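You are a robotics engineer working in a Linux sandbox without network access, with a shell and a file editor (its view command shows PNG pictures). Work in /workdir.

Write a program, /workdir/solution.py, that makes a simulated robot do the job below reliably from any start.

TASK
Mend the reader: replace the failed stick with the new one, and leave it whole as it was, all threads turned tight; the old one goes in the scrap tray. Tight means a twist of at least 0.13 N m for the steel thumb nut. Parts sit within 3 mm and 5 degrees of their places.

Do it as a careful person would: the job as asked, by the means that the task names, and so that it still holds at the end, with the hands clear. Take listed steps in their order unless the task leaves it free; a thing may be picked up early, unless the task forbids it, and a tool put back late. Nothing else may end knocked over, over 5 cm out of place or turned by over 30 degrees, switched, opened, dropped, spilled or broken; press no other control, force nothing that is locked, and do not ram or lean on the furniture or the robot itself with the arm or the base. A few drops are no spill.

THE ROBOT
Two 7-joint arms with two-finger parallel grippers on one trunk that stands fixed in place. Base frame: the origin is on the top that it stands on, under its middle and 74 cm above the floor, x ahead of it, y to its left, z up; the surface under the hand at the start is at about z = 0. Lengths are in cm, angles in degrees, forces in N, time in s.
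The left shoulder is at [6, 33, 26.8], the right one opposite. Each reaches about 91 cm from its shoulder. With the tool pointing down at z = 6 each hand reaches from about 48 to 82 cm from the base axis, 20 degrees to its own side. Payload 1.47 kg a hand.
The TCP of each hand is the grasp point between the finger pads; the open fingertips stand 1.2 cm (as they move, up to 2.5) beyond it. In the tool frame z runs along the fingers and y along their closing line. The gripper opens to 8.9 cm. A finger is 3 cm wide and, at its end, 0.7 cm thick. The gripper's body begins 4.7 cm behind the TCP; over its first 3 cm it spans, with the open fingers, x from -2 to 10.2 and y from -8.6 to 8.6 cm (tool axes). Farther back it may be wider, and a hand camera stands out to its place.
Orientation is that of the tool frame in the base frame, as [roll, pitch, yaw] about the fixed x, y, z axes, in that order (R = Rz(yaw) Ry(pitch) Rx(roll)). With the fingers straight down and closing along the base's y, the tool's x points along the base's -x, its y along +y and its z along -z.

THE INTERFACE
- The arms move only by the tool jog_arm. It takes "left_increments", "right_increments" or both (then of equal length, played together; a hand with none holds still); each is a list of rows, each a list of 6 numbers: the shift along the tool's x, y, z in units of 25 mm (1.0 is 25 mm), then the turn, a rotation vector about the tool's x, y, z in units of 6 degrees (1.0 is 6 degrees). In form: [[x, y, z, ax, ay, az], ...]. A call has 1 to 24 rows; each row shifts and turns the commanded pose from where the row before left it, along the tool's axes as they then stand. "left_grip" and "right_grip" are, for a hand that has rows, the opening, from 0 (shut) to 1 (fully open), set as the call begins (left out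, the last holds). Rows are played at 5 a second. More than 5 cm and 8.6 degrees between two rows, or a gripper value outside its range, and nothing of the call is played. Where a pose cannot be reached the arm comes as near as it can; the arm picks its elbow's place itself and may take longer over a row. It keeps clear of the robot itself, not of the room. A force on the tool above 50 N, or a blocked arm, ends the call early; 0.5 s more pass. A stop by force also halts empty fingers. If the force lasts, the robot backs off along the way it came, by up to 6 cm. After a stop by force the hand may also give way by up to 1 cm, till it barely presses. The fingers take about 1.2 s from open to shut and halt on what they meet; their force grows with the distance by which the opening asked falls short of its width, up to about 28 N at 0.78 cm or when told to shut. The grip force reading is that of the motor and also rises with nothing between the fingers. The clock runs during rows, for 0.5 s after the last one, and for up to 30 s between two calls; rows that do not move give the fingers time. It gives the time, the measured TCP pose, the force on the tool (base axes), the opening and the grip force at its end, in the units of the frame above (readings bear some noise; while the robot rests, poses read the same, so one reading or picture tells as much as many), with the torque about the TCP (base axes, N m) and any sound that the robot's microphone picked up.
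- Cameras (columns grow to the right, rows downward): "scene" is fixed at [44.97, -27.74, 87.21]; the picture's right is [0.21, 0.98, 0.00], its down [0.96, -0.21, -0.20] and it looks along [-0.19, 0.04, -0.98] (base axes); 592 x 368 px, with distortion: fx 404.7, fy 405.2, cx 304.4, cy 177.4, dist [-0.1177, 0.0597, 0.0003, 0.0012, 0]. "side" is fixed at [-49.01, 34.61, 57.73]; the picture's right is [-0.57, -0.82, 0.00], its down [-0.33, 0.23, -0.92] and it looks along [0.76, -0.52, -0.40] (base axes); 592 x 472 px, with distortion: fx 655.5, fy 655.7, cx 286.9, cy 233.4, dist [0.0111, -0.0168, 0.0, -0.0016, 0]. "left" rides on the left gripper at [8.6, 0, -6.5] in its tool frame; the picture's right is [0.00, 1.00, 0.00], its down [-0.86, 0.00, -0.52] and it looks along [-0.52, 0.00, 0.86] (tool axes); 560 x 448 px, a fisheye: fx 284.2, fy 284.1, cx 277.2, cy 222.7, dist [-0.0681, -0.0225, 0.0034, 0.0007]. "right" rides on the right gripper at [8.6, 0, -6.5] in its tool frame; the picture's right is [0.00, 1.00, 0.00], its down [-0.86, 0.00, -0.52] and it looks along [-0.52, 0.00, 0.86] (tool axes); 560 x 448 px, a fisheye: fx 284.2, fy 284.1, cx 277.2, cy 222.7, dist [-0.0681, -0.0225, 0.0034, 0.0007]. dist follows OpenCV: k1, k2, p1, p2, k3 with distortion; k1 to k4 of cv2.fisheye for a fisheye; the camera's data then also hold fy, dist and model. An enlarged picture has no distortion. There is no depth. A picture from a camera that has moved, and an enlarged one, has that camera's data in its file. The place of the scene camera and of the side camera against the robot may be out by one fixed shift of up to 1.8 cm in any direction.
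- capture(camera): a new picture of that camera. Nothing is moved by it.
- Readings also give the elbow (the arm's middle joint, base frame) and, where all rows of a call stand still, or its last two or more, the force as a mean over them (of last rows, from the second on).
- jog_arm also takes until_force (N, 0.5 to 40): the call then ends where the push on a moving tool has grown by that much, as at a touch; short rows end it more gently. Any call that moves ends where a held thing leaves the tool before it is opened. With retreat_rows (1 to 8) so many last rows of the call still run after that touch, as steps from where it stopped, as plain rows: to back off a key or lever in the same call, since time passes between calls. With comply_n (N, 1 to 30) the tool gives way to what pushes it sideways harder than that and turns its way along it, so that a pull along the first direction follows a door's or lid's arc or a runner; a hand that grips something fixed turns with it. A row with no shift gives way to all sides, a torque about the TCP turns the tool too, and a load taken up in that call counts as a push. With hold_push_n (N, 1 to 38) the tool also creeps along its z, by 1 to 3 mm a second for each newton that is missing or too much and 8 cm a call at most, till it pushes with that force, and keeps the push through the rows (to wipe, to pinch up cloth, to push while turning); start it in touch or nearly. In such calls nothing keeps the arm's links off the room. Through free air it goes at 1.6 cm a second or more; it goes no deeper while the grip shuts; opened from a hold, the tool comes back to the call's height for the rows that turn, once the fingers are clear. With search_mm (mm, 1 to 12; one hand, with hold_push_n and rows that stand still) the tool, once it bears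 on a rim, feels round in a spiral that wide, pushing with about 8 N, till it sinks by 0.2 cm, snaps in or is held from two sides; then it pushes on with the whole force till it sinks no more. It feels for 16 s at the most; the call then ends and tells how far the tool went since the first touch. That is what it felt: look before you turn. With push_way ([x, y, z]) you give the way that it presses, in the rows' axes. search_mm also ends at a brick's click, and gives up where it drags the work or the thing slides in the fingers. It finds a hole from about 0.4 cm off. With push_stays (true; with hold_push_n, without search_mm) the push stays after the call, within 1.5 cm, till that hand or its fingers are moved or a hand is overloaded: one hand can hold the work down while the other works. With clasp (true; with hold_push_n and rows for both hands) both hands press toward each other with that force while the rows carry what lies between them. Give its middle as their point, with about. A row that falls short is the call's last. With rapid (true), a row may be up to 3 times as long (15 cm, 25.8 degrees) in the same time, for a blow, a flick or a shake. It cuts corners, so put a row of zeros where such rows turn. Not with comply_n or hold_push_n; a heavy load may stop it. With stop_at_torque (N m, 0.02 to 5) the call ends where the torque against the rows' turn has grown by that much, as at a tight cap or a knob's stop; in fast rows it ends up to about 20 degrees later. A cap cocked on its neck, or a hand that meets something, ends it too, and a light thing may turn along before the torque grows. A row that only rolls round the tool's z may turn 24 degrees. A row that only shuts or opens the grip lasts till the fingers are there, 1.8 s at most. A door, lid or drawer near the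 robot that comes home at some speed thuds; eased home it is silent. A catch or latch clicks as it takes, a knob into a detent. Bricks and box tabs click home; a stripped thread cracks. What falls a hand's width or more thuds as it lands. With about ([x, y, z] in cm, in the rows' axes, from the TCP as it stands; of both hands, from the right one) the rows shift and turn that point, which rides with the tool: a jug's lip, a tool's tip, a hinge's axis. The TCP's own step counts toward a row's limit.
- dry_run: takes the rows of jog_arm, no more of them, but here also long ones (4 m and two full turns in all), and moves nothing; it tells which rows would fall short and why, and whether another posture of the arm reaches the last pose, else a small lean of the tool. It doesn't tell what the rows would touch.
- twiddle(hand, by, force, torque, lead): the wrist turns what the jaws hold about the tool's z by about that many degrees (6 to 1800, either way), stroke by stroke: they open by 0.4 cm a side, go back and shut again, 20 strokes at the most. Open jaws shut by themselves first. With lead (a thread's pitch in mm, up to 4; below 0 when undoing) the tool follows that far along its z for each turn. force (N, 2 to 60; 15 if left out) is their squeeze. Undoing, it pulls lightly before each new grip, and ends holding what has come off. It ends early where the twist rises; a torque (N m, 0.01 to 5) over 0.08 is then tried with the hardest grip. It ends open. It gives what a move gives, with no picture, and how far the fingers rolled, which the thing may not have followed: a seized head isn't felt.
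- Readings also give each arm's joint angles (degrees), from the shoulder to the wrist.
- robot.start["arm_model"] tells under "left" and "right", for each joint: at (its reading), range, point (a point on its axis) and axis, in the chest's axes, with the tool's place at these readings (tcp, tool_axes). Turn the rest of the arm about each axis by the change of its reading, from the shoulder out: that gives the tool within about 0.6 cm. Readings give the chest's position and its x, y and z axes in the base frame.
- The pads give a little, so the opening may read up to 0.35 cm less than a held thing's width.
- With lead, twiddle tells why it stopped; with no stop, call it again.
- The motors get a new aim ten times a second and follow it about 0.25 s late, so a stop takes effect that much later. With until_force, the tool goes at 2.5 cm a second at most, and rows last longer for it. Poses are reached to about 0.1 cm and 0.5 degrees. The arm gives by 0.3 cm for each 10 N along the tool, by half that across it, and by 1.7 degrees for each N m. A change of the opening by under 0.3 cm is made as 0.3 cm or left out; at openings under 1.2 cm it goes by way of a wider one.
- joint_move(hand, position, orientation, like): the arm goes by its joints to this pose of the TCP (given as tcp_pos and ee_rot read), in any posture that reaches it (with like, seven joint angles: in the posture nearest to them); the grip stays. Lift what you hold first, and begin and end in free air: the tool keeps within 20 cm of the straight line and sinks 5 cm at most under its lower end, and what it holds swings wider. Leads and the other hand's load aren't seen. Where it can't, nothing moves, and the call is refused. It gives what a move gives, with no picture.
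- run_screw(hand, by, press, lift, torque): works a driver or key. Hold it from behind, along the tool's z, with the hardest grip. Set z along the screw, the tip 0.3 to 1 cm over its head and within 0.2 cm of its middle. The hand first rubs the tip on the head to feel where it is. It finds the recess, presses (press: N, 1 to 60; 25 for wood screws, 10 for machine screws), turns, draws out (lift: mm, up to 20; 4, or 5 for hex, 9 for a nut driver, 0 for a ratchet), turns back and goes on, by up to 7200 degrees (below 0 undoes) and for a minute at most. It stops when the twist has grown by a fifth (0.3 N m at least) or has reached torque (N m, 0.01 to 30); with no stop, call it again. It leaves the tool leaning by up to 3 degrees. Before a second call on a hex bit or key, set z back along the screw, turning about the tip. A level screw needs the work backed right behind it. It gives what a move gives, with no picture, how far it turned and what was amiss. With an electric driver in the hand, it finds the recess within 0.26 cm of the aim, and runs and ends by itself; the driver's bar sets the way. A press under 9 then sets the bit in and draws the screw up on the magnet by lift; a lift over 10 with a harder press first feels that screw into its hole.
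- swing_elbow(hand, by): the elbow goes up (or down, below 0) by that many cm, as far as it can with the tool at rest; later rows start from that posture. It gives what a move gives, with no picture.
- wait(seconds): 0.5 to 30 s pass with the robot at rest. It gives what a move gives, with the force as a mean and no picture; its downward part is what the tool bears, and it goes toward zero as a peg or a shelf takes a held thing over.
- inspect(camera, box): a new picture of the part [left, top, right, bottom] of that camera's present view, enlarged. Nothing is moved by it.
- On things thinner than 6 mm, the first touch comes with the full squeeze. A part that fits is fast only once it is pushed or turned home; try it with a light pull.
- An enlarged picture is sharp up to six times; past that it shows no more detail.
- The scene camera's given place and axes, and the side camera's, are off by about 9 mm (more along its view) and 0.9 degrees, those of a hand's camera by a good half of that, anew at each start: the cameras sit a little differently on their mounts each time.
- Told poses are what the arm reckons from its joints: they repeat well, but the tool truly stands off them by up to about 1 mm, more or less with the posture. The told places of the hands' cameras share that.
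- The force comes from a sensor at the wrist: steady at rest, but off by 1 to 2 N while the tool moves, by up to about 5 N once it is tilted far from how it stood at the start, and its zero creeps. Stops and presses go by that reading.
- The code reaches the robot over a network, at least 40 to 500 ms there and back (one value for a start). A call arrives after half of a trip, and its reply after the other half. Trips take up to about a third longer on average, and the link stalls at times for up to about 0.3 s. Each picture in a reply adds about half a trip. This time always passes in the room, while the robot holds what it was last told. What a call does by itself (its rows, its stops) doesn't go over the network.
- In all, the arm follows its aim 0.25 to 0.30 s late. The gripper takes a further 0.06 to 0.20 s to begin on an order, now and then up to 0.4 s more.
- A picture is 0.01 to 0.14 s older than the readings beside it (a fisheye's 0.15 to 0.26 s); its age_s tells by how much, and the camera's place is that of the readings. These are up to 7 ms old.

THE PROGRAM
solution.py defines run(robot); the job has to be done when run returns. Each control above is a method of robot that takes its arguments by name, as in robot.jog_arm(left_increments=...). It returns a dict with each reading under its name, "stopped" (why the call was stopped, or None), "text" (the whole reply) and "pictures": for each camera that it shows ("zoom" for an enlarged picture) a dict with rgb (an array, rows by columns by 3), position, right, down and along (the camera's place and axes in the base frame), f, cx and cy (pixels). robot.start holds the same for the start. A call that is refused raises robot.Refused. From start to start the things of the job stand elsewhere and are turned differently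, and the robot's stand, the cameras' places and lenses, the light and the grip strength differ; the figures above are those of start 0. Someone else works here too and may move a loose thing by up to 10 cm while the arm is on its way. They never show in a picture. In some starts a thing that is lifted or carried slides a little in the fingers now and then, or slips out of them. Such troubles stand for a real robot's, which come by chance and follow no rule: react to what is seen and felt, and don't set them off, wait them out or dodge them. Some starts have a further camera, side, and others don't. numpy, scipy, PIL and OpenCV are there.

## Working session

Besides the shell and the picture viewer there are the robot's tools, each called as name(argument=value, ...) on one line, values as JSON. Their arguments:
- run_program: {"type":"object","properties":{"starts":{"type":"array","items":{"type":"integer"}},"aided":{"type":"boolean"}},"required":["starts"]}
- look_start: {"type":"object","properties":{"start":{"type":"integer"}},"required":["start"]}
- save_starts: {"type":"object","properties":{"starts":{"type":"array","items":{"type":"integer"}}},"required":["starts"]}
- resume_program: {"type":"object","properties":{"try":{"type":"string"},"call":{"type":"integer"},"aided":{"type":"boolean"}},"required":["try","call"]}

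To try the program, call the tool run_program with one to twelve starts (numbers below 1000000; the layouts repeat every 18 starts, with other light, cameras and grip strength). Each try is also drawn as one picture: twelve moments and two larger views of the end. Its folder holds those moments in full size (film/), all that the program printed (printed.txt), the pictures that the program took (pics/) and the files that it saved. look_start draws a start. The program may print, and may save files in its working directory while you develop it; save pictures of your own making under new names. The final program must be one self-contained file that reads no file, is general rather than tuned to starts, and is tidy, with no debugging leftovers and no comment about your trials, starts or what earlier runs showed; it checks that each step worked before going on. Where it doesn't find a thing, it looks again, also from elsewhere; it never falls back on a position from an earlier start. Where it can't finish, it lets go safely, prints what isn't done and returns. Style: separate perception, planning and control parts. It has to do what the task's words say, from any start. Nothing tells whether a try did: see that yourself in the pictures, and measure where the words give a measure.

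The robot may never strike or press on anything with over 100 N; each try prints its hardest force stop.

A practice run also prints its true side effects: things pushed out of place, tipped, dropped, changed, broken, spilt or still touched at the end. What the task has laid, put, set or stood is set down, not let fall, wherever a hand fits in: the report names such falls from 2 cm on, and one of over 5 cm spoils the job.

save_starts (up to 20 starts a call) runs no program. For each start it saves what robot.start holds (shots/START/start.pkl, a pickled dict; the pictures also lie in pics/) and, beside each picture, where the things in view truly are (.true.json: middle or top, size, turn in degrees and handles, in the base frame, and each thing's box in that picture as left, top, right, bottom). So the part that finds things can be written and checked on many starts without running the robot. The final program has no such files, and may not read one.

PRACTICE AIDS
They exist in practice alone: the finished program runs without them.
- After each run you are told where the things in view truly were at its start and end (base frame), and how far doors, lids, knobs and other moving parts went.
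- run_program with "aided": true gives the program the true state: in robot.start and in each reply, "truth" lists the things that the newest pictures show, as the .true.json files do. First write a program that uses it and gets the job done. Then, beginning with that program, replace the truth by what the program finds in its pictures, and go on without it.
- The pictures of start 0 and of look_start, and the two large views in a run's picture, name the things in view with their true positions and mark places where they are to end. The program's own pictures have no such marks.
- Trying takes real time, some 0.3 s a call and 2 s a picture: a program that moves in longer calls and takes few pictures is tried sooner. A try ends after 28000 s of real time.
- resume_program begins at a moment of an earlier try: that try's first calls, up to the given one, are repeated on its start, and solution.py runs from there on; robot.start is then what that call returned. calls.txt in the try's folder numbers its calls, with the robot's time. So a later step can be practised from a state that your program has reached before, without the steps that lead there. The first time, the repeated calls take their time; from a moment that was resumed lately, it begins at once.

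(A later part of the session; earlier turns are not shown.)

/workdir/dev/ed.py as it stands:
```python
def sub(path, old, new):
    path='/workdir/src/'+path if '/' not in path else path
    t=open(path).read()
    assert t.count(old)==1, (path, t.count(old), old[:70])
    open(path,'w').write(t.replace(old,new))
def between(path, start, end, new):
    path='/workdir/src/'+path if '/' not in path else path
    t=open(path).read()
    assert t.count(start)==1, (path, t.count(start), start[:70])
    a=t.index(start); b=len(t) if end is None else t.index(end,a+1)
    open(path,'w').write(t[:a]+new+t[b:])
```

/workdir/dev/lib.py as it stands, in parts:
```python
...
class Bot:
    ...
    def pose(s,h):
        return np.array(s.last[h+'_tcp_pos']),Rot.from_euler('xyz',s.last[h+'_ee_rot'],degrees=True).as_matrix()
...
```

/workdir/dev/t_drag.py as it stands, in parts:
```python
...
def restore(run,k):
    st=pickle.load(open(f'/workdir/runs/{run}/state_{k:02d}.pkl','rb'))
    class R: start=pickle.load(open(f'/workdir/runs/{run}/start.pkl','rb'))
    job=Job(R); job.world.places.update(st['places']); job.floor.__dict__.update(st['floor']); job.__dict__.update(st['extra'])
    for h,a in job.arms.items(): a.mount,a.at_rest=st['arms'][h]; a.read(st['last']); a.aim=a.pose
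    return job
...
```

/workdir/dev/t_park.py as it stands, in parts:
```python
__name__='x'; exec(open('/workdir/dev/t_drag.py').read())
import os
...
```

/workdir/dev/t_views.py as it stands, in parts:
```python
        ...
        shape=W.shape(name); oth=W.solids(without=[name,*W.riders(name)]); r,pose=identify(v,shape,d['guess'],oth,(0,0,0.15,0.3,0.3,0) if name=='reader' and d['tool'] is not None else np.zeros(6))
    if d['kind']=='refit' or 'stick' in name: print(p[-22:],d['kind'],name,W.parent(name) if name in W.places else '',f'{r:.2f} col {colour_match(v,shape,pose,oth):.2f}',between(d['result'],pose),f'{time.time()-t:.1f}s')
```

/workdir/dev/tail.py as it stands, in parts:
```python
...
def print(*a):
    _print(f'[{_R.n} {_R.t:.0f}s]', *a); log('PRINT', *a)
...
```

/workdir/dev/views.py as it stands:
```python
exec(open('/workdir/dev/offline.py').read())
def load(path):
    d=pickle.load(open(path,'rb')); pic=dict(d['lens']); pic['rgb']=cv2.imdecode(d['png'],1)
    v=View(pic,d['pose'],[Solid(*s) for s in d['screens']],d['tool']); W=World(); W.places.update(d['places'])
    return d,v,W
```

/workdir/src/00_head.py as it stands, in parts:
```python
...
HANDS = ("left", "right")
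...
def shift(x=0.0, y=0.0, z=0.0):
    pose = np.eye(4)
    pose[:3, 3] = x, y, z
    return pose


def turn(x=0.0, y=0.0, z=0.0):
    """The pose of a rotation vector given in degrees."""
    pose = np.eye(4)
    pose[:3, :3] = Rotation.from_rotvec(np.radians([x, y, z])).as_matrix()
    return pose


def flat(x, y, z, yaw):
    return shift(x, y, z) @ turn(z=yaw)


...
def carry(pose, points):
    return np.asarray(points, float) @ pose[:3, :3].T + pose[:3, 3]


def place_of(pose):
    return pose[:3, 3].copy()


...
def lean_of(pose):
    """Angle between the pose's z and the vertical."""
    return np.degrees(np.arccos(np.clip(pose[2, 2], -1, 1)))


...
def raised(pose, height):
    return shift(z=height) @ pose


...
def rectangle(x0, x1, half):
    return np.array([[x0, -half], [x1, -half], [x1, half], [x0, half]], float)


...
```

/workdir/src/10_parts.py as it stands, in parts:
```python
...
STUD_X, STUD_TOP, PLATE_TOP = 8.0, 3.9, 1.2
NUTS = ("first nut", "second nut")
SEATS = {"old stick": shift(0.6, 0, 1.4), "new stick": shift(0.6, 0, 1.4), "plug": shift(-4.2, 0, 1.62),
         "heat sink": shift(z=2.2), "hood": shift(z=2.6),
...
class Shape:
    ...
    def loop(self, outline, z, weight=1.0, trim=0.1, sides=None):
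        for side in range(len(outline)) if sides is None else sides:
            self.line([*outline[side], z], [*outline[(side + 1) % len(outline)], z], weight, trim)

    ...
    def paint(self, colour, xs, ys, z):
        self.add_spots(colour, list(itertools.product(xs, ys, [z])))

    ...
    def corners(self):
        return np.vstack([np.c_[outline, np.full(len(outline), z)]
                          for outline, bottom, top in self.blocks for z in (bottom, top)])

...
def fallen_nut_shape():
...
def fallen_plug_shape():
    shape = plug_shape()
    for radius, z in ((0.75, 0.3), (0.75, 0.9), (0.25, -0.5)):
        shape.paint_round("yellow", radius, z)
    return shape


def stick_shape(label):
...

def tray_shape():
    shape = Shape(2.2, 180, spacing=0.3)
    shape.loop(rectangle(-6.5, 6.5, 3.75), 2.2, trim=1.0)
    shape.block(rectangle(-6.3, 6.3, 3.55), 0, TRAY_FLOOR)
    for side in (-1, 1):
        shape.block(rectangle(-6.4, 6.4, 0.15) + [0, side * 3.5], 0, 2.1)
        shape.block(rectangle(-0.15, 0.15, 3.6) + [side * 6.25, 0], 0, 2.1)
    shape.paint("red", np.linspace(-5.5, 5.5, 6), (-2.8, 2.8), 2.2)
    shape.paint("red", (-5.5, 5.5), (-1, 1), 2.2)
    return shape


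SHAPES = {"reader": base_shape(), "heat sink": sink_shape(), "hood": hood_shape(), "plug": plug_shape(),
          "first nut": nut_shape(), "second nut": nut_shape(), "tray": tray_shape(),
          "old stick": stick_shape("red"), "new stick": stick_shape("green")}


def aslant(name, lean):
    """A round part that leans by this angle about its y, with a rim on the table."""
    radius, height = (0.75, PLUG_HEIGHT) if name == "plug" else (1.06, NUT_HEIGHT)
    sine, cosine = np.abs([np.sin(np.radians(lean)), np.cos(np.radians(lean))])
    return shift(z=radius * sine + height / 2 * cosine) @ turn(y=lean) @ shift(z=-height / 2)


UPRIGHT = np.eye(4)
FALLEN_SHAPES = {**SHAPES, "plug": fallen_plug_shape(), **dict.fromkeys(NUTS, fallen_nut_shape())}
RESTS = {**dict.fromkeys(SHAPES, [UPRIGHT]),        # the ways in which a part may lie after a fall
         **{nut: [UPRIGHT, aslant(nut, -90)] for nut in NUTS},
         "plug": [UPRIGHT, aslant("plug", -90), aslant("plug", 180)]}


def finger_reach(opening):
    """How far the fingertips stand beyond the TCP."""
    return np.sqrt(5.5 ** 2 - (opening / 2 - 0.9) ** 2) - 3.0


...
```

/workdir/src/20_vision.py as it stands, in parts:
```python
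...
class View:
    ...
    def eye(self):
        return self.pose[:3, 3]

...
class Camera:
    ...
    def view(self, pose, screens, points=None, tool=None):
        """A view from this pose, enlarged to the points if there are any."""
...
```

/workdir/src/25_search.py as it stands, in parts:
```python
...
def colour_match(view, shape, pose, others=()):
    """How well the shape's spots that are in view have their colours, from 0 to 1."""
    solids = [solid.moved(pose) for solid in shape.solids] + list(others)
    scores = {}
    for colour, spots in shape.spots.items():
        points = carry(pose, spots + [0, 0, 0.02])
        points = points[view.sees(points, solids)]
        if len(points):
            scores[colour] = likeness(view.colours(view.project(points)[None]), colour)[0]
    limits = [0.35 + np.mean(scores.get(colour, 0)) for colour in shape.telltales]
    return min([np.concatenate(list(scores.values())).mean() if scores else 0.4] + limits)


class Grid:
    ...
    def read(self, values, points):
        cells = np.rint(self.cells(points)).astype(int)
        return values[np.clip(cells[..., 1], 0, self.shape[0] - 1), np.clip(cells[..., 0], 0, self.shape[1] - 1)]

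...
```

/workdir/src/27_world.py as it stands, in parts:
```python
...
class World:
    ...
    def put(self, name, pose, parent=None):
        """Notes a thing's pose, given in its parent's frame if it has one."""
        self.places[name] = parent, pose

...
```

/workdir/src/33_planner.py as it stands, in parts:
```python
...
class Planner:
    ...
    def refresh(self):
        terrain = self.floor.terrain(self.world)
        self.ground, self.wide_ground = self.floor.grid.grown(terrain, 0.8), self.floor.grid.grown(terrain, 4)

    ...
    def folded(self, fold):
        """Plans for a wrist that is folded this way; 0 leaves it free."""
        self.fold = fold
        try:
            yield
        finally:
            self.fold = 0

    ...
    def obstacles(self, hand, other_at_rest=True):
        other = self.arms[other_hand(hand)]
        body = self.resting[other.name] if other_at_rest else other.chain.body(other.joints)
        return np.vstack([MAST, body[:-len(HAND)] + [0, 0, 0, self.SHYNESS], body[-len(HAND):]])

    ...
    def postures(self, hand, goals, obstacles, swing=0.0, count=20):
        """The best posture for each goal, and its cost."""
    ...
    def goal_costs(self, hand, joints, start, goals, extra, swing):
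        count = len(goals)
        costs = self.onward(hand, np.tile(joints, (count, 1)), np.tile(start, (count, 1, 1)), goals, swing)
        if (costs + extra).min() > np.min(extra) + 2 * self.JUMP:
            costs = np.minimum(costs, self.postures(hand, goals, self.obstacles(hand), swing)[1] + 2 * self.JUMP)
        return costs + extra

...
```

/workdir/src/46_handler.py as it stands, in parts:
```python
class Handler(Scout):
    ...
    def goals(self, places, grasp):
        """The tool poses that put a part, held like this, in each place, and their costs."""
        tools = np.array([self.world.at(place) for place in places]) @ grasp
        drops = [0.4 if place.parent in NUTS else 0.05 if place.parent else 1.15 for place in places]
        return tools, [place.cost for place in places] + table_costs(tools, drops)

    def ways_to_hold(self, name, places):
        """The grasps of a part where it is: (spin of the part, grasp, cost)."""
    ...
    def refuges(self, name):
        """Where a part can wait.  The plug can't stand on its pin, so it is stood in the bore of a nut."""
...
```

```bash
cd /workdir && grep -n "=====\|PRINT\|START_NUT\|DRAG\|FAIL in choose\|FIND_FALLEN\|SET_DOWN" runs/056_start219/log.txt | sed -n '/===== 17/,$p' | cut -c1-170 | head -60; sed -n '150,200p' dev/tail.py
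```

```text
1249: 742 1524.3 ===== 17 put the second nut on
1275: 755 1552.4 START_NUT (False, np.float64(0.66), []) cpu 0.0
1287: 762 1572.2 SET_DOWN True cpu 0.0
1313: 775 1599.8 FIND_FALLEN second nut cpu 9.7
1316: 775 1599.8 FAIL in choose_visit no hand reaches there
1317: 775 1599.8 FAIL in choose_visit no hand reaches there
1319: 775 1599.8 PRINT Trouble: no hand reaches there; trying another way.
1361: 796 1674.0 FIND_FALLEN second nut cpu 11.8
1362: 796 1674.0 DRAG ('second nut',) cpu 15.6
1363: 796 1674.0 FAIL in choose_visit no hand reaches there
1364: 796 1674.0 FAIL in choose_visit no hand reaches there
1366: 796 1674.0 PRINT Trouble: no hand reaches there; trying another way.
1402: 816 1744.3 FIND_FALLEN second nut cpu 11.1
1403: 816 1744.3 DRAG ('second nut',) cpu 14.6
1404: 816 1744.3 FAIL in choose_visit no hand reaches there
1405: 816 1744.3 FAIL in choose_visit no hand reaches there
1407: 816 1744.3 PRINT Trouble: no hand reaches there; trying another way.
1448: 838 1821.2 FIND_FALLEN second nut cpu 12.8
1449: 838 1821.2 DRAG ('second nut',) cpu 16.2
1450: 838 1821.2 FAIL in choose_visit no hand reaches there
1451: 838 1821.2 FAIL in choose_visit no hand reaches there
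1453: 838 1821.2 PRINT Trouble: no hand reaches there; trying another way.
1490: 858 1896.6 FIND_FALLEN second nut cpu 7.9
1491: 858 1896.6 DRAG ('second nut',) cpu 11.4
1492: 858 1896.6 FAIL in choose_visit no hand reaches there
1493: 858 1896.6 FAIL in choose_visit no hand reaches there
1495: 858 1896.6 PRINT Trouble: no hand reaches there; trying another way.
1533: 879 1972.0 FIND_FALLEN second nut cpu 12.4
1534: 879 1972.0 DRAG ('second nut',) cpu 16.2
1535: 879 1972.0 PRINT Trouble: the second nut does not go into its place; beginning the step again.
1537: 880 1975.5 ===== 17 put the second nut on
1538: 880 1975.5 FAIL in choose_visit no hand reaches there
1539: 880 1975.5 FAIL in choose_visit no hand reaches there
1541: 880 1975.5 PRINT Trouble: no hand reaches there; trying another way.
1584: 902 2051.0 FIND_FALLEN second nut cpu 12.7
1585: 902 2051.0 DRAG ('second nut',) cpu 16.3
1586: 902 2051.0 FAIL in choose_visit no hand reaches there
1587: 902 2051.0 FAIL in choose_visit no hand reaches there
1589: 902 2051.0 PRINT Trouble: no hand reaches there; trying another way.
1625: 924 2126.9 FIND_FALLEN second nut cpu 12.6
1626: 924 2126.9 DRAG ('second nut',) cpu 16.2
1627: 924 2126.9 FAIL in choose_visit no hand reaches there
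1628: 924 2126.9 FAIL in choose_visit no hand reaches there
1630: 924 2126.9 PRINT Trouble: no hand reaches there; trying another way.
1665: 945 2201.4 FIND_FALLEN second nut cpu 13.0
1666: 945 2201.4 DRAG ('second nut',) cpu 16.5
1667: 945 2201.4 FAIL in choose_visit no hand reaches there
1668: 945 2201.4 FAIL in choose_visit no hand reaches there
1670: 945 2201.4 PRINT Trouble: no hand reaches there; trying another way.
1704: 965 2273.9 FIND_FALLEN second nut cpu 11.6
1705: 965 2273.9 DRAG ('second nut',) cpu 15.2
1706: 965 2273.9 FAIL in choose_visit no hand reaches there
1707: 965 2273.9 FAIL in choose_visit no hand reaches there
1709: 965 2273.9 PRINT Trouble: no hand reaches there; trying another way.
1756: 986 2350.0 FIND_FALLEN second nut cpu 11.7
1757: 986 2350.0 DRAG ('second nut',) cpu 15.4
1758: 986 2350.0 FAIL in choose_visit no hand reaches there
1759: 986 2350.0 FAIL in choose_visit no hand reaches there
1761: 986 2350.0 PRINT Trouble: no hand reaches there; trying another way.
1805:1007 2422.2 FIND_FALLEN second nut cpu 11.9
_Job = Job
class Job(_Job):
    def __init__(self, robot):
        global _JOB
        _JOB = self; super().__init__(robot); self.first_step = 0
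        if _STATE:
            self.world.places.update(_STATE['places']); self.floor.__dict__.update(_STATE['floor']); self.__dict__.update(_STATE['extra'])
            for h, a in self.arms.items():
                a.mount, a.at_rest = _STATE['arms'][h]; a.camera.doubt = self.overhead.doubt = 0; a.read(_STATE['last']); a.aim = _STATE.get('aims', {}).get(h, a.pose)
            self.first_step = _CFG['step']
    def steps(self):
        def wrapped(i, label, step):
            def go():
                os.path.exists(f'state_{i:02d}.pkl') or pickle.dump(_state(self), open(f'state_{i:02d}.pkl', 'wb')); log('=====', i, label); _print(f'== {i} [{_R.n} {_R.t:.0f}s] {label}')
                if i >= _CFG.get('stop', 99): raise SystemExit
                if i == _CFG.get('probe_step', self.first_step) and _CFG.get('probe') and os.getcwd().endswith(str(_CFG.get('probe_start', ''))):
                    exec(open(_CFG['probe']).read(), dict(globals(), job=self, robot=_R))
                step(); _floor_png(self)
            return go
        return [(label, wrapped(i, label, step)) for i, (label, step) in enumerate(super().steps())][self.first_step:]
    def let_go(self):
        log(traceback.format_exc())
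        if not _CFG.get('no_let_go'): super().let_go()
_run = run
def run(robot):
    global _LOG, _R, _STATE, _CFG
    _CFG = CONFIG; _LOG = open('log.txt', 'w'); _R = Proxy(robot); _STATE = None
    if robot.start['time_s'] > 0:
        d = '/workdir/runs/' + _CFG['run']; _R.start = pickle.load(open(d + '/start.pkl', 'rb')); _STATE = pickle.load(open(f"{d}/state_{_CFG['step']:02d}.pkl", 'rb')); _R.n = _STATE['n']; _R.last = dict(_STATE['last'])
        assert abs(_STATE['t'] - robot.start['time_s']) < 12, (_STATE['t'], robot.start['time_s'])
    pickle.dump(dict(_R.start), open('start.pkl', 'wb')); t = time.time()
    try: _run(_R)
    except SystemExit: pass
    except Exception: log(traceback.format_exc()); _print(traceback.format_exc()[-1500:])
    _print(f'END calls {_R.n} sim {_R.t:.0f} real {time.time() - t:.0f} cpu {time.process_time():.0f}')
```

```bash
cd /workdir && cat > dev/t_flip.py <<'E'
__name__='x'; exec(open('/workdir/dev/t_drag.py').read())
job=restore('056_start219',17); job.planner.refresh()
name='second nut'; w=job.world
for x,y in ((32.8,-12),(37,-20),(40,-22),(40,-12),(22,-10)):
    w.put(name, flat(x,y,0,20)@aslant(name,180)); job.fallen[name]=[]
    t=time.time()
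    places=job.refuges(name)
    opts=job.ways_to_hold(name,places)
    c=np.array([o[2] for o in opts]); order=np.argsort(c)
    print((x,y),len(places),len(opts),'best option costs',c[order[:8]].round(1), f'{time.time()-t:.1f}s')
    tools=np.array([w.pose(name)@s@g for s,g,_ in opts])
    for hand in HANDS:
        with job.planner.folded(1):
            j,pc=job.planner.postures(hand,tools,job.planner.obstacles(hand))
            tot=pc+c; o=np.argsort(tot)[:8]
            for k in o[:5]:
                g,e=job.goals(places,opts[k][1])
                gc=job.planner.goal_costs(hand,j[k],tools[k],g,e,0)
                b=gc.argmin()
                print('  ',hand,f'lean {180-lean_of(tools[k]):.0f} pick {pc[k]:.1f} opt {c[k]:.1f} goal {gc[b]:.1f} (place {e[b]:.1f}, place lean {lean_of(places[b].offset):.0f} tool lean {180-lean_of(g[b]):.0f})')
E
python3 dev/t_flip.py
```

```text
Traceback (most recent call last):
  File "/workdir/dev/t_flip.py", line 2, in <module>
    job=restore('056_start219',17); job.planner.refresh()
  File "<string>", line 4, in restore
FileNotFoundError: [Errno 2] No such file or directory: '/workdir/runs/056_start219/state_17.pkl'
```

```bash
cd /workdir && ls runs/056_start219 | grep -v "^o_\|^v_" | tr '\n' ' '; df -h /workdir | tail -1; for d in runs/05[3-9]*; do echo -n "$d:$(ls $d | grep -c '^state_') "; done; sed -n '/FIND_FALLEN/,$p' runs/056_start219/log.txt | grep -n "FALLEN first nut [23]" | awk '$6>0.7' | cut -c1-120 | head -12
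```

```text
calls.txt film.png floor.png log.txt printed.txt solution.py start.pkl state_00.pkl state_01.pkl /dev/vda        252G   15G   67G  18% /
runs/053_start178:4 runs/053_start179:5 runs/053_start180:3 runs/053_start181:4 runs/053_start182:7 runs/053_start183:4 runs/053_start184:5 runs/053_start185:5 runs/053_start186:5 runs/053_start187:4 runs/053_start195:3 runs/053_start213:3 runs/054_start188:3 runs/054_start189:4 runs/054_start190:5 runs/054_start191:4 runs/054_start192:4 runs/054_start193:4 runs/054_start194:5 runs/054_start196:5 runs/054_start197:4 runs/054_start198:4 runs/054_start216:4 runs/054_start231:4 runs/055_start199:5 runs/055_start200:4 runs/055_start201:5 runs/055_start202:4 runs/055_start203:4 runs/055_start204:3 runs/055_start205:4 runs/055_start206:4 runs/055_start207:4 runs/055_start208:4 runs/055_start209:3 runs/055_start210:3 runs/056_start211:2 runs/056_start212:3 runs/056_start214:3 runs/056_start215:2 runs/056_start217:2 runs/056_start218:2 runs/056_start219:2 runs/056_start220:3 runs/056_start221:2 runs/056_start222:3 runs/056_start224:1 runs/056_start249:2 runs/057_start212:3 runs/057_start249:3 runs/058_start20:2 runs/058_start21:2 runs/059_start20:2 runs/059_start21:2 runs/059_start212:2 runs/059_start249:2 868: 775 1599.8 FALLEN first nut 2 0.94 [ 32.79 -11.96   0.06] yaw 2.2 lean 3.0 
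869: 775 1599.8 FALLEN first nut 2 0.84 [ 32.74 -11.97   0.06] yaw 32.9 lean 3.0 
870: 775 1599.8 FALLEN first nut 2 0.22 [ 32.66 -12.45   0.72] yaw 93.6 lean 113.2 
884: 778 1633.9 FALLEN first nut 3 0.84 [ 32.78 -12.01   1.17] yaw -179.1 lean 177.6 
916: 796 1674.0 FALLEN first nut 2 0.95 [ 37.15 -19.8    0.08] yaw -16.7 lean 3.1 
917: 796 1674.0 FALLEN first nut 2 0.95 [ 37.15 -19.82   0.09] yaw -0.7 lean 3.3 
918: 796 1674.0 FALLEN first nut 2 0.31 [ 37.49 -19.72   0.84] yaw -143.8 lean 109.1 
931: 799 1708.3 FALLEN first nut 3 0.94 [ 37.22 -19.78   1.13] yaw 157.3 lean 177.0 
957: 816 1744.3 FALLEN first nut 2 0.91 [ 40.35 -21.65   0.08] yaw 12.1 lean 3.7 
958: 816 1744.3 FALLEN first nut 2 0.91 [ 40.34 -21.65   0.08] yaw 2.9 lean 3.5 
959: 816 1744.3 FALLEN first nut 2 0.28 [ 40.15 -21.3    0.72] yaw -93.0 lean 110.3 
972: 819 1778.8 FALLEN first nut 3 0.88 [ 40.27 -21.63   1.16] yaw 171.7 lean 177.8 
```

```bash
cd /workdir && sed -i "s/job=restore('056_start219',17)/job=restore('056_start219',1)/" dev/t_flip.py && python3 dev/t_flip.py
```

```text
(32.8, -12) 198 126 best option costs [7.7 7.9 7.9 8.  8.  8.1 8.1 8.2] 2.3s
   left lean 0 pick 0.0 opt 7.7 goal 18.7 (place 6.4, place lean 112 tool lean 68)
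   left lean 0 pick 0.0 opt 7.9 goal 18.7 (place 6.4, place lean 112 tool lean 68)
   left lean 0 pick 0.0 opt 7.9 goal 13.0 (place 6.4, place lean 112 tool lean 68)
   left lean 0 pick 0.0 opt 8.0 goal 14.3 (place 6.4, place lean 112 tool lean 68)
   left lean 0 pick 0.0 opt 8.0 goal 18.6 (place 6.4, place lean 112 tool lean 68)
   right lean 0 pick 0.0 opt 7.7 goal 13.3 (place 6.6, place lean 112 tool lean 68)
   right lean 0 pick 0.0 opt 7.9 goal 10.3 (place 6.6, place lean 112 tool lean 68)
   right lean 0 pick 0.0 opt 7.9 goal 13.2 (place 6.6, place lean 112 tool lean 68)
   right lean 0 pick 0.0 opt 8.0 goal 13.5 (place 6.6, place lean 112 tool lean 68)
   right lean 0 pick 0.0 opt 8.1 goal 13.3 (place 6.6, place lean 112 tool lean 68)
(37, -20) 198 132 best option costs [7.8 7.8 8.  8.  8.1 8.1 8.1 8.1] 2.4s
   left lean 0 pick 0.0 opt 7.8 goal 23.8 (place 6.4, place lean 112 tool lean 68)
   left lean 0 pick 0.0 opt 7.8 goal 27.0 (place 6.3, place lean 112 tool lean 68)
   left lean 0 pick 0.0 opt 8.0 goal 23.3 (place 6.4, place lean 112 tool lean 68)
   left lean 0 pick 0.0 opt 8.0 goal 28.9 (place 6.4, place lean 112 tool lean 68)
   left lean 0 pick 0.0 opt 8.1 goal 23.0 (place 6.4, place lean 112 tool lean 68)
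   right lean 0 pick 0.0 opt 7.8 goal 13.2 (place 6.5, place lean 112 tool lean 68)
   right lean 0 pick 0.0 opt 7.8 goal 13.2 (place 6.5, place lean 112 tool lean 68)
   right lean 0 pick 0.0 opt 8.0 goal 7.9 (place 6.5, place lean 112 tool lean 68)
   right lean 0 pick 0.0 opt 8.0 goal 12.8 (place 6.5, place lean 112 tool lean 68)
   right lean 0 pick 0.0 opt 8.1 goal 13.2 (place 6.5, place lean 112 tool lean 68)
(40, -22) 198 132 best option costs [7.8 8.  8.  8.1 8.1 8.1 8.1 8.2] 2.3s
   left lean 0 pick 0.0 opt 7.8 goal 25.3 (place 7.9, place lean 112 tool lean 68)
   left lean 0 pick 0.0 opt 8.0 goal 25.3 (place 7.9, place lean 112 tool lean 68)
   left lean 0 pick 0.0 opt 8.0 goal 22.5 (place 7.9, place lean 112 tool lean 68)
   left lean 0 pick 0.0 opt 8.1 goal 25.3 (place 7.9, place lean 112 tool lean 68)
   left lean 0 pick 0.0 opt 8.1 goal 25.3 (place 7.9, place lean 112 tool lean 68)
   right lean 0 pick 0.0 opt 7.8 goal 11.2 (place 6.5, place lean 112 tool lean 68)
   right lean 0 pick 0.0 opt 8.0 goal 14.2 (place 6.5, place lean 112 tool lean 68)
   right lean 0 pick 0.0 opt 8.1 goal 14.2 (place 6.5, place lean 112 tool lean 68)
   right lean 0 pick 0.0 opt 8.1 goal 14.5 (place 6.5, place lean 112 tool lean 68)
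   right lean 0 pick 0.0 opt 8.1 goal 9.3 (place 6.5, place lean 112 tool lean 68)
(40, -12) 198 132 best option costs [7.7 7.8 7.8 7.8 7.8 7.9 7.9 8. ] 2.2s
   left lean 0 pick 0.0 opt 7.7 goal 16.6 (place 6.2, place lean 112 tool lean 68)
   left lean 0 pick 0.0 opt 7.8 goal 17.8 (place 6.2, place lean 112 tool lean 68)
   left lean 0 pick 0.0 opt 7.8 goal 17.8 (place 6.2, place lean 112 tool lean 68)
   left lean 0 pick 0.0 opt 7.8 goal 13.5 (place 6.3, place lean 112 tool lean 68)
   left lean 0 pick 0.0 opt 7.8 goal 15.3 (place 6.2, place lean 112 tool lean 68)
   right lean 0 pick 0.0 opt 7.7 goal 11.1 (place 6.2, place lean 112 tool lean 68)
   right lean 0 pick 0.0 opt 7.8 goal 9.3 (place 7.3, place lean 112 tool lean 68)
   right lean 0 pick 0.0 opt 7.8 goal 9.5 (place 7.3, place lean 112 tool lean 68)
   right lean 0 pick 0.0 opt 7.8 goal 9.7 (place 6.2, place lean 112 tool lean 68)
   right lean 0 pick 0.0 opt 7.9 goal 9.9 (place 7.3, place lean 112 tool lean 68)
(22, -10) 198 118 best option costs [7.7 7.9 7.9 7.9 8.  8.  8.1 8.2] 2.3s
   left lean 0 pick 0.0 opt 7.7 goal 17.7 (place 6.2, place lean 112 tool lean 68)
   left lean 0 pick 0.0 opt 7.9 goal 13.3 (place 6.2, place lean 112 tool lean 68)
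   left lean 0 pick 0.0 opt 7.9 goal 17.1 (place 6.2, place lean 112 tool lean 68)
   left lean 0 pick 0.0 opt 8.0 goal 12.9 (place 6.2, place lean 112 tool lean 68)
   left lean 0 pick 0.0 opt 8.2 goal 12.5 (place 6.2, place lean 112 tool lean 68)
   right lean 0 pick 0.1 opt 7.9 goal 13.0 (place 6.3, place lean 112 tool lean 68)
   right lean 0 pick 0.4 opt 7.7 goal 13.4 (place 6.7, place lean 112 tool lean 68)
   right lean 0 pick 0.1 opt 8.0 goal 13.3 (place 6.3, place lean 112 tool lean 68)
   right lean 0 pick 0.5 opt 7.9 goal 13.3 (place 6.3, place lean 112 tool lean 68)
   right lean 0 pick 0.2 opt 8.3 goal 13.0 (place 6.3, place lean 112 tool lean 68)
```

View /workdir/runs/056_start219/floor.png

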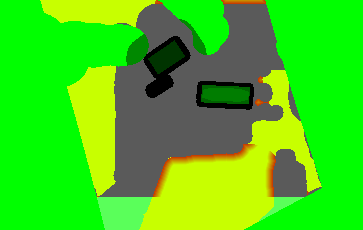

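```bash
cd /workdir && ls runs/056_start221 | tr '\n' ' '; ls runs/056_start221/pics 2>/dev/null | head -5; ls runs/056_start221/film | head -20; ls dev | tr '\n' ' '; grep -n "FALLEN" runs/056_start221/log.txt | head -10 | cut -c1-150
```

```text
calls.txt film.png floor.png log.txt o_0008.jpg o_0014.jpg o_0032.jpg o_0047.jpg o_0049.jpg o_0051.jpg o_0059.jpg o_0167.jpg o_0173.jpg o_0180.jpg o_0183.jpg o_0291.jpg o_0297.jpg o_0304.jpg o_0307.jpg o_0313.jpg o_0320.jpg o_0323.jpg o_0329.jpg o_0336.jpg o_0338.jpg o_0339.jpg o_0347.jpg o_0352.jpg o_0365.jpg o_0382.jpg o_0383.jpg o_0393.jpg o_0395.jpg o_0396.jpg o_0397.jpg o_0398.jpg o_0403.jpg o_0408.jpg o_0418.jpg o_0434.jpg o_0435.jpg o_0436.jpg o_0440.jpg o_0447.jpg o_0448.jpg o_0455.jpg o_0456.jpg o_0464.jpg o_0475.jpg o_0476.jpg o_0477.jpg o_0478.jpg o_0482.jpg o_0486.jpg o_0488.jpg o_0491.jpg o_0492.jpg o_0493.jpg o_0496.jpg o_0497.jpg o_0498.jpg o_0506.jpg o_0507.jpg o_0508.jpg o_0515.jpg o_0519.jpg o_0521.jpg o_0525.jpg o_0529.jpg o_0531.jpg o_0535.jpg o_0539.jpg o_0541.jpg o_0549.jpg o_0550.jpg o_0551.jpg o_0552.jpg o_0555.jpg o_0556.jpg o_0557.jpg o_0558.jpg o_0561.jpg o_0562.jpg o_0563.jpg o_0564.jpg o_0568.jpg o_0569.jpg o_0570.jpg o_0571.jpg o_0574.jpg o_0575.jpg o_0576.jpg o_0577.jpg o_0582.jpg o_0583.jpg o_0584.jpg o_0585.jpg o_0588.jpg o_0589.jpg o_0590.jpg o_0591.jpg o_0594.jpg o_0595.jpg o_0596.jpg o_0597.jpg o_0600.jpg o_0601.jpg o_0602.jpg o_0603.jpg o_0607.jpg o_0608.jpg o_0609.jpg o_0610.jpg o_0615.jpg o_0616.jpg o_0617.jpg o_0618.jpg o_0623.jpg o_0624.jpg o_0625.jpg o_0626.jpg o_0629.jpg o_0630.jpg o_0631.jpg o_0632.jpg o_0635.jpg o_0636.jpg o_0637.jpg o_0638.jpg o_0641.jpg o_0642.jpg o_0643.jpg o_0644.jpg o_0653.jpg o_0655.jpg o_0656.jpg o_0657.jpg o_0660.jpg o_0661.jpg o_0662.jpg o_0665.jpg o_0666.jpg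 o_0667.jpg o_0670.jpg o_0671.jpg o_0672.jpg o_0675.jpg o_0676.jpg o_0677.jpg o_0681.jpg o_0685.jpg o_0687.jpg o_0690.jpg o_0691.jpg o_0692.jpg o_0695.jpg o_0696.jpg o_0697.jpg o_0698.jpg o_0708.jpg o_0709.jpg o_0710.jpg o_0711.jpg o_0713.jpg o_0726.jpg o_0728.jpg o_0732.jpg o_0736.jpg o_0738.jpg o_0742.jpg o_0746.jpg o_0748.jpg o_0756.jpg o_0757.jpg o_0758.jpg o_0759.jpg o_0762.jpg o_0763.jpg o_0764.jpg o_0767.jpg o_0768.jpg o_0769.jpg o_0772.jpg o_0773.jpg o_0774.jpg o_0775.jpg o_0778.jpg o_0779.jpg o_0780.jpg o_0781.jpg o_0786.jpg o_0787.jpg o_0788.jpg o_0789.jpg o_0792.jpg o_0793.jpg o_0794.jpg o_0795.jpg o_0798.jpg o_0799.jpg o_0800.jpg o_0801.jpg o_0804.jpg o_0805.jpg o_0806.jpg o_0807.jpg o_0810.jpg o_0811.jpg o_0812.jpg o_0813.jpg o_0817.jpg o_0818.jpg o_0819.jpg o_0820.jpg o_0825.jpg o_0826.jpg o_0827.jpg o_0828.jpg o_0831.jpg o_0832.jpg o_0833.jpg o_0834.jpg o_0837.jpg o_0838.jpg o_0839.jpg o_0840.jpg o_0843.jpg o_0844.jpg o_0845.jpg o_0846.jpg o_0855.jpg o_0857.jpg o_0858.jpg o_0859.jpg o_0862.jpg o_0863.jpg o_0864.jpg o_0867.jpg o_0868.jpg o_0869.jpg o_0872.jpg o_0873.jpg o_0874.jpg o_0877.jpg o_0878.jpg o_0879.jpg o_0882.jpg o_0883.jpg o_0884.jpg o_0887.jpg o_0888.jpg o_0889.jpg o_0899.jpg o_0900.jpg o_0901.jpg o_0904.jpg o_0905.jpg o_0906.jpg o_0907.jpg o_0910.jpg o_0911.jpg o_0912.jpg o_0913.jpg o_0916.jpg o_0917.jpg o_0918.jpg o_0919.jpg o_0924.jpg o_0925.jpg o_0926.jpg o_0927.jpg o_0930.jpg o_0931.jpg o_0932.jpg o_0933.jpg o_0938.jpg o_0939.jpg o_0940.jpg o_0941.jpg o_0944.jpg o_0945.jpg o_0946.jpg o_0947.jpg o_0950.jpg o_0951.jpg o_0952.jpg o_0953.jpg o_0956.jpg o_0957.jpg o_0958.jpg o_0959.jpg o_0962.jpg o_0963.jpg o_0964.jpg o_0965.jpg o_0969.jpg o_0970.jpg o_0971.jpg o_0972.jpg o_0977.jpg o_0978.jpg o_0979.jpg o_0980.jpg o_0983.jpg o_0984.jpg o_0985.jpg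 o_0986.jpg o_0989.jpg o_0990.jpg o_0991.jpg o_0992.jpg o_0995.jpg o_0996.jpg o_0997.jpg o_0998.jpg printed.txt solution.py start.pkl state_00.pkl state_01.pkl v_0008.pkl v_0014.pkl v_0032.pkl v_0047.pkl v_0049.pkl v_0051.pkl v_0059.pkl v_0167.pkl v_0173.pkl v_0180.pkl v_0183.pkl v_0291.pkl v_0297.pkl v_0304.pkl v_0307.pkl v_0313.pkl v_0320.pkl v_0323.pkl v_0329.pkl v_0336.pkl v_0338.pkl v_0339.pkl v_0347.pkl v_0352.pkl v_0365.pkl v_0382.pkl v_0383.pkl v_0393.pkl v_0395.pkl v_0396.pkl v_0397.pkl v_0398.pkl v_0403.pkl v_0408.pkl v_0418.pkl v_0434.pkl v_0435.pkl v_0436.pkl v_0440.pkl v_0447.pkl v_0448.pkl v_0455.pkl v_0456.pkl v_0464.pkl v_0474.pkl v_0475.pkl v_0476.pkl v_0477.pkl v_0478.pkl v_0482.pkl v_0486.pkl v_0488.pkl v_0490.pkl v_0491.pkl v_0492.pkl v_0493.pkl v_0495.pkl v_0496.pkl v_0497.pkl v_0498.pkl v_0505.pkl v_0506.pkl v_0507.pkl v_0508.pkl v_0515.pkl v_0519.pkl v_0521.pkl v_0525.pkl v_0529.pkl v_0531.pkl v_0535.pkl v_0539.pkl v_0541.pkl v_0548.pkl v_0549.pkl v_0550.pkl v_0551.pkl v_0552.pkl v_0554.pkl v_0555.pkl v_0556.pkl v_0557.pkl v_0558.pkl v_0560.pkl v_0561.pkl v_0562.pkl v_0563.pkl v_0564.pkl v_0567.pkl v_0568.pkl v_0569.pkl v_0570.pkl v_0571.pkl v_0573.pkl v_0574.pkl v_0575.pkl v_0576.pkl v_0577.pkl v_0581.pkl v_0582.pkl v_0583.pkl v_0584.pkl v_0585.pkl v_0587.pkl v_0588.pkl v_0589.pkl v_0590.pkl v_0591.pkl v_0593.pkl v_0594.pkl v_0595.pkl v_0596.pkl v_0597.pkl v_0599.pkl v_0600.pkl v_0601.pkl v_0602.pkl v_0603.pkl v_0606.pkl v_0607.pkl v_0608.pkl v_0609.pkl v_0610.pkl v_0614.pkl v_0615.pkl v_0616.pkl v_0617.pkl v_0618.pkl v_0622.pkl v_0623.pkl v_0624.pkl v_0625.pkl v_0626.pkl v_0628.pkl v_0629.pkl v_0630.pkl v_0631.pkl v_0632.pkl v_0634.pkl v_0635.pkl v_0636.pkl v_0637.pkl v_0638.pkl v_0640.pkl v_0641.pkl v_0642.pkl v_0643.pkl v_0644.pkl v_0653.pkl v_0655.pkl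 v_0656.pkl v_0657.pkl v_0660.pkl v_0661.pkl v_0662.pkl v_0665.pkl v_0666.pkl v_0667.pkl v_0670.pkl v_0671.pkl v_0672.pkl v_0674.pkl v_0675.pkl v_0676.pkl v_0677.pkl v_0681.pkl v_0685.pkl v_0687.pkl v_0689.pkl v_0690.pkl v_0691.pkl v_0692.pkl v_0694.pkl v_0695.pkl v_0696.pkl v_0697.pkl v_0698.pkl v_0707.pkl v_0708.pkl v_0709.pkl v_0710.pkl v_0711.pkl v_0713.pkl v_0726.pkl v_0728.pkl v_0732.pkl v_0736.pkl v_0738.pkl v_0742.pkl v_0746.pkl v_0748.pkl v_0755.pkl v_0756.pkl v_0757.pkl v_0758.pkl v_0759.pkl v_0761.pkl v_0762.pkl v_0763.pkl v_0764.pkl v_0766.pkl v_0767.pkl v_0768.pkl v_0769.pkl v_0771.pkl v_0772.pkl v_0773.pkl v_0774.pkl v_0775.pkl v_0777.pkl v_0778.pkl v_0779.pkl v_0780.pkl v_0781.pkl v_0785.pkl v_0786.pkl v_0787.pkl v_0788.pkl v_0789.pkl v_0791.pkl v_0792.pkl v_0793.pkl v_0794.pkl v_0795.pkl v_0797.pkl v_0798.pkl v_0799.pkl v_0800.pkl v_0801.pkl v_0803.pkl v_0804.pkl v_0805.pkl v_0806.pkl v_0807.pkl v_0809.pkl v_0810.pkl v_0811.pkl v_0812.pkl v_0813.pkl v_0816.pkl v_0817.pkl v_0818.pkl v_0819.pkl v_0820.pkl v_0824.pkl v_0825.pkl v_0826.pkl v_0827.pkl v_0828.pkl v_0830.pkl v_0831.pkl v_0832.pkl v_0833.pkl v_0834.pkl v_0836.pkl v_0837.pkl v_0838.pkl v_0839.pkl v_0840.pkl v_0842.pkl v_0843.pkl v_0844.pkl v_0845.pkl v_0846.pkl v_0855.pkl v_0857.pkl v_0858.pkl v_0859.pkl v_0862.pkl v_0863.pkl v_0864.pkl v_0867.pkl v_0868.pkl v_0869.pkl v_0872.pkl v_0873.pkl v_0874.pkl v_0876.pkl v_0877.pkl v_0878.pkl v_0879.pkl v_0881.pkl v_0882.pkl v_0883.pkl v_0884.pkl v_0886.pkl v_0887.pkl v_0888.pkl v_0889.pkl v_0898.pkl v_0899.pkl v_0900.pkl v_0901.pkl v_0903.pkl v_0904.pkl v_0905.pkl v_0906.pkl v_0907.pkl v_0909.pkl v_0910.pkl v_0911.pkl v_0912.pkl v_0913.pkl v_0915.pkl v_0916.pkl v_0917.pkl v_0918.pkl v_0919.pkl v_0923.pkl v_0924.pkl v_0925.pkl v_0926.pkl v_0927.pkl v_0929.pkl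 v_0930.pkl v_0931.pkl v_0932.pkl v_0933.pkl v_0937.pkl v_0938.pkl v_0939.pkl v_0940.pkl v_0941.pkl v_0943.pkl v_0944.pkl v_0945.pkl v_0946.pkl v_0947.pkl v_0949.pkl v_0950.pkl v_0951.pkl v_0952.pkl v_0953.pkl v_0955.pkl v_0956.pkl v_0957.pkl v_0958.pkl v_0959.pkl v_0961.pkl v_0962.pkl v_0963.pkl v_0964.pkl v_0965.pkl v_0968.pkl v_0969.pkl v_0970.pkl v_0971.pkl v_0972.pkl v_0976.pkl v_0977.pkl v_0978.pkl v_0979.pkl v_0980.pkl v_0982.pkl v_0983.pkl v_0984.pkl v_0985.pkl v_0986.pkl v_0988.pkl v_0989.pkl v_0990.pkl v_0991.pkl v_0992.pkl v_0994.pkl v_0995.pkl v_0996.pkl v_0997.pkl v_0998.pkl __pycache__ build.py counts.py crop.py ed.py ev.sh first.py flips.py give.py lg.sh lib.py lowrate.py m.png m1.py m2.pkl m2.png m2.py measure.py mont.py mount_r1.pkl nuts.py offline.py p_dry.py p_power.py p_stiff.py p_twist.py p_zone.py prof.py raw.py scenes0.png scenes1.png shapes0.py t_180.py t_184.py t_184b.py t_body.py t_clear.py t_col.py t_drag.py t_fallen.py t_fgrasp.py t_fill.py t_flip.py t_floor.py t_fold.py t_gaps.py t_hand.py t_over.py t_pair.py t_park.py t_plan.py t_plug.py t_plug2.py t_plug3.py t_reach.py t_refit.py t_regress.py t_search.py t_sep.py t_table.py t_views.py tail.py truth.py undefined.py views.py wig.py 799: 474 1062.5 SEARCH_FALLEN new stick [ 22.03 -27.93] 4 []
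800: 478 1062.5 FALLEN new stick 1 0.51 [ 21.99 -29.57   0.29] yaw -80.5 lean 5.4 
801: 478 1062.5 FALLEN new stick 1 0.62 [ 21.89 -29.76  -0.03] yaw -80.6 lean 6.7 
816: 482 1091.4 FALLEN new stick 2 0.40 [ 22.07 -29.74   0.41] yaw -79.2 lean 2.6 
817: 482 1091.4 FALLEN new stick 2 0.40 [ 22.06 -29.74   0.42] yaw -79.2 lean 2.7 
832: 486 1108.7 FALLEN new stick 2 0.50 [ 21.87 -29.7    0.01] yaw -80.3 lean 7.5 
833: 486 1108.7 FALLEN new stick 2 0.51 [ 21.87 -29.7    0.  ] yaw -80.3 lean 7.5 
839: 488 1117.5 FALLEN new stick 2 0.37 [ 22.05 -29.75   0.36] yaw -79.2 lean 2.5 
840: 488 1117.5 FALLEN new stick 2 0.38 [ 22.05 -29.75   0.36] yaw -79.2 lean 2.6 
846: 490 1124.0 SEARCH_FALLEN new stick [ 28.03 -27.93] 3 []ls: cannot access 'runs/056_start221/film': No such file or directory
```

```bash
cd /workdir && cat dev/views.py | head -30; cat > dev/t_under.py <<'E'
exec(open('/workdir/dev/views.py').read())
ims=[]
for n in (478,482,486,488):
    d=pickle.load(open(f'/workdir/runs/056_start221/v_{n:04d}.pkl','rb')); ims.append(cv2.resize(cv2.imdecode(d['png'],1),(560,448)))
cv2.imwrite('dev/m.png',np.vstack([np.hstack(ims[:2]),np.hstack(ims[2:])]))
E
python3 dev/t_under.py
```

```text
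exec(open('/workdir/dev/offline.py').read())
def load(path):
    d=pickle.load(open(path,'rb')); pic=dict(d['lens']); pic['rgb']=cv2.imdecode(d['png'],1)
    v=View(pic,d['pose'],[Solid(*s) for s in d['screens']],d['tool']); W=World(); W.places.update(d['places'])
    return d,v,W
```

View /workdir/dev/m.png

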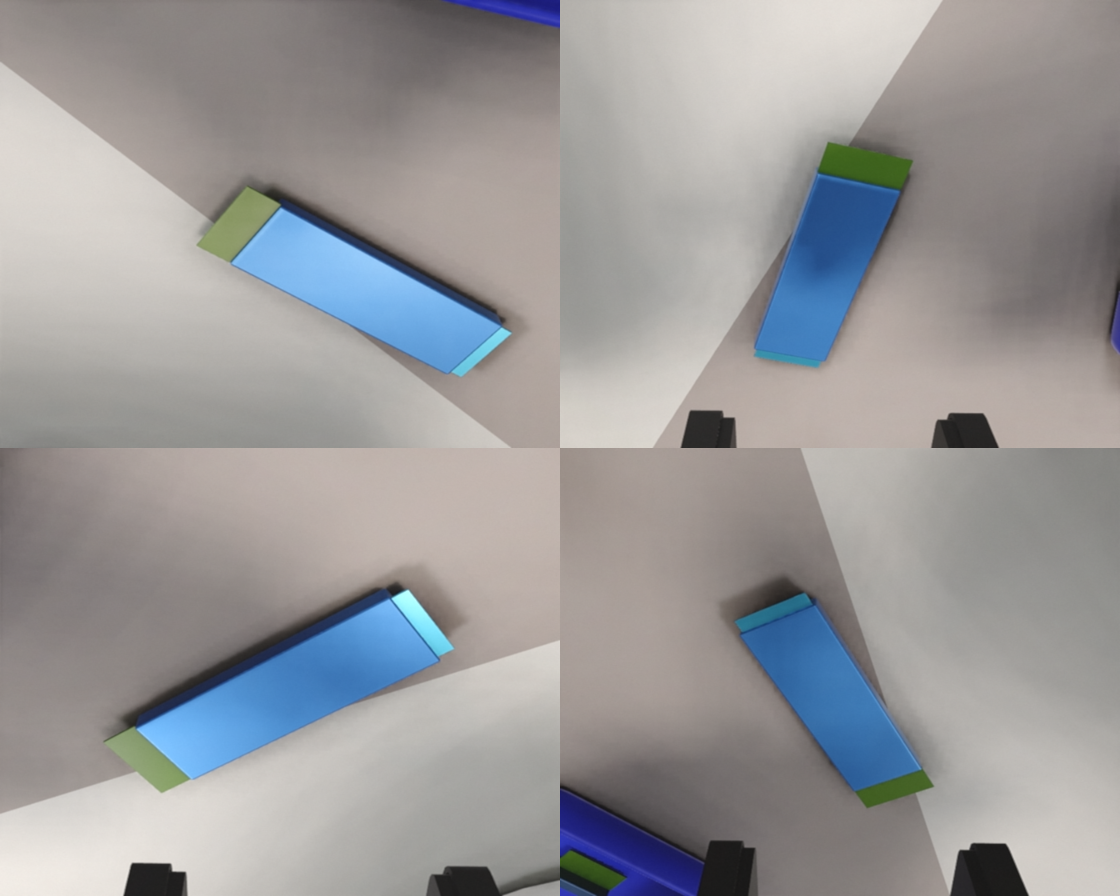

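```bash
cd /workdir && cat > /tmp/e1.py <<'E'
exec(open('/workdir/dev/ed.py').read())
P='/workdir/src/'
sub('10_parts.py','''NUTS = ("first nut", "second nut")
''','''NUTS, STICKS = ("first nut", "second nut"), ("old stick", "new stick")
''')
sub('10_parts.py','''def tray_shape():''','''def fallen_stick_shape(label):
    shape = stick_shape(label)
    shape.loop(rectangle(-3.4, 3.4, 1.1), 0)
    shape.loop(rectangle(-4.38, -3.4, 1.1), 0.1, 2.2, sides=(0, 2, 3))
    shape.loop(rectangle(3.4, 3.82, 1.0), 0.1, 2.2, sides=(0, 1, 2))
    shape.paint("copper", (-2.75, -1, 1, 2.75), (-0.6, 0, 0.6), -0.04)
    shape.paint("green", (-4.2, -3.9), (-0.7, 0, 0.7), 0.06)
    return shape


def tray_shape():''')
between('10_parts.py','''          "old stick": stick_shape("red"), "new stick": stick_shape("green")}''','''def finger_reach(''','''          "old stick": stick_shape("red"), "new stick": stick_shape("green")}
FALLEN_SHAPES = {**SHAPES, "plug": fallen_plug_shape(), **dict.fromkeys(NUTS, fallen_nut_shape()),
                 "old stick": fallen_stick_shape("red"), "new stick": fallen_stick_shape("green")}


def aslant(name, lean):
    """A part that leans by this angle about its y, with its lowest point on the table."""
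    shape = FALLEN_SHAPES[name]
    pose = turn(y=lean) @ shift(z=-shape.face / 2)
    return raised(pose, -carry(pose, shape.corners())[:, 2].min())


UPRIGHT = np.eye(4)
RESTS = {**dict.fromkeys(SHAPES, [UPRIGHT]),        # the ways in which a part may lie after a fall
         **{nut: [UPRIGHT, aslant(nut, -90)] for nut in NUTS},
         **{stick: [UPRIGHT, aslant(stick, 180)] for stick in STICKS},
         "plug": [UPRIGHT, aslant("plug", -90), aslant("plug", 180)]}


''')
sub('25_search.py','''    limits = [0.35 + np.mean(scores.get(colour, 0)) for colour in shape.telltales]
''','''    is_from_below = (view.eye - place_of(pose)) @ pose[:3, 2] < 0      # from there a label can't show
    limits = [0.35 + np.mean(scores.get(colour, is_from_below)) for colour in shape.telltales]
''')
E
cat dev/ed.py; python3 /tmp/e1.py; sed -n '/^SHAPES/,/^def finger_reach/p' src/10_parts.py
```

```text
def sub(path, old, new):
    path='/workdir/src/'+path if '/' not in path else path
    t=open(path).read()
    assert t.count(old)==1, (path, t.count(old), old[:70])
    open(path,'w').write(t.replace(old,new))
def between(path, start, end, new):
    path='/workdir/src/'+path if '/' not in path else path
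    t=open(path).read()
    assert t.count(start)==1, (path, t.count(start), start[:70])
    a=t.index(start); b=len(t) if end is None else t.index(end,a+1)
    open(path,'w').write(t[:a]+new+t[b:])
SHAPES = {"reader": base_shape(), "heat sink": sink_shape(), "hood": hood_shape(), "plug": plug_shape(),
          "first nut": nut_shape(), "second nut": nut_shape(), "tray": tray_shape(),
          "old stick": stick_shape("red"), "new stick": stick_shape("green")}
FALLEN_SHAPES = {**SHAPES, "plug": fallen_plug_shape(), **dict.fromkeys(NUTS, fallen_nut_shape()),
                 "old stick": fallen_stick_shape("red"), "new stick": fallen_stick_shape("green")}


def aslant(name, lean):
    """A part that leans by this angle about its y, with its lowest point on the table."""
    shape = FALLEN_SHAPES[name]
    pose = turn(y=lean) @ shift(z=-shape.face / 2)
    return raised(pose, -carry(pose, shape.corners())[:, 2].min())


UPRIGHT = np.eye(4)
RESTS = {**dict.fromkeys(SHAPES, [UPRIGHT]),        # the ways in which a part may lie after a fall
         **{nut: [UPRIGHT, aslant(nut, -90)] for nut in NUTS},
         **{stick: [UPRIGHT, aslant(stick, 180)] for stick in STICKS},
         "plug": [UPRIGHT, aslant("plug", -90), aslant("plug", 180)]}


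def finger_reach(opening):
```

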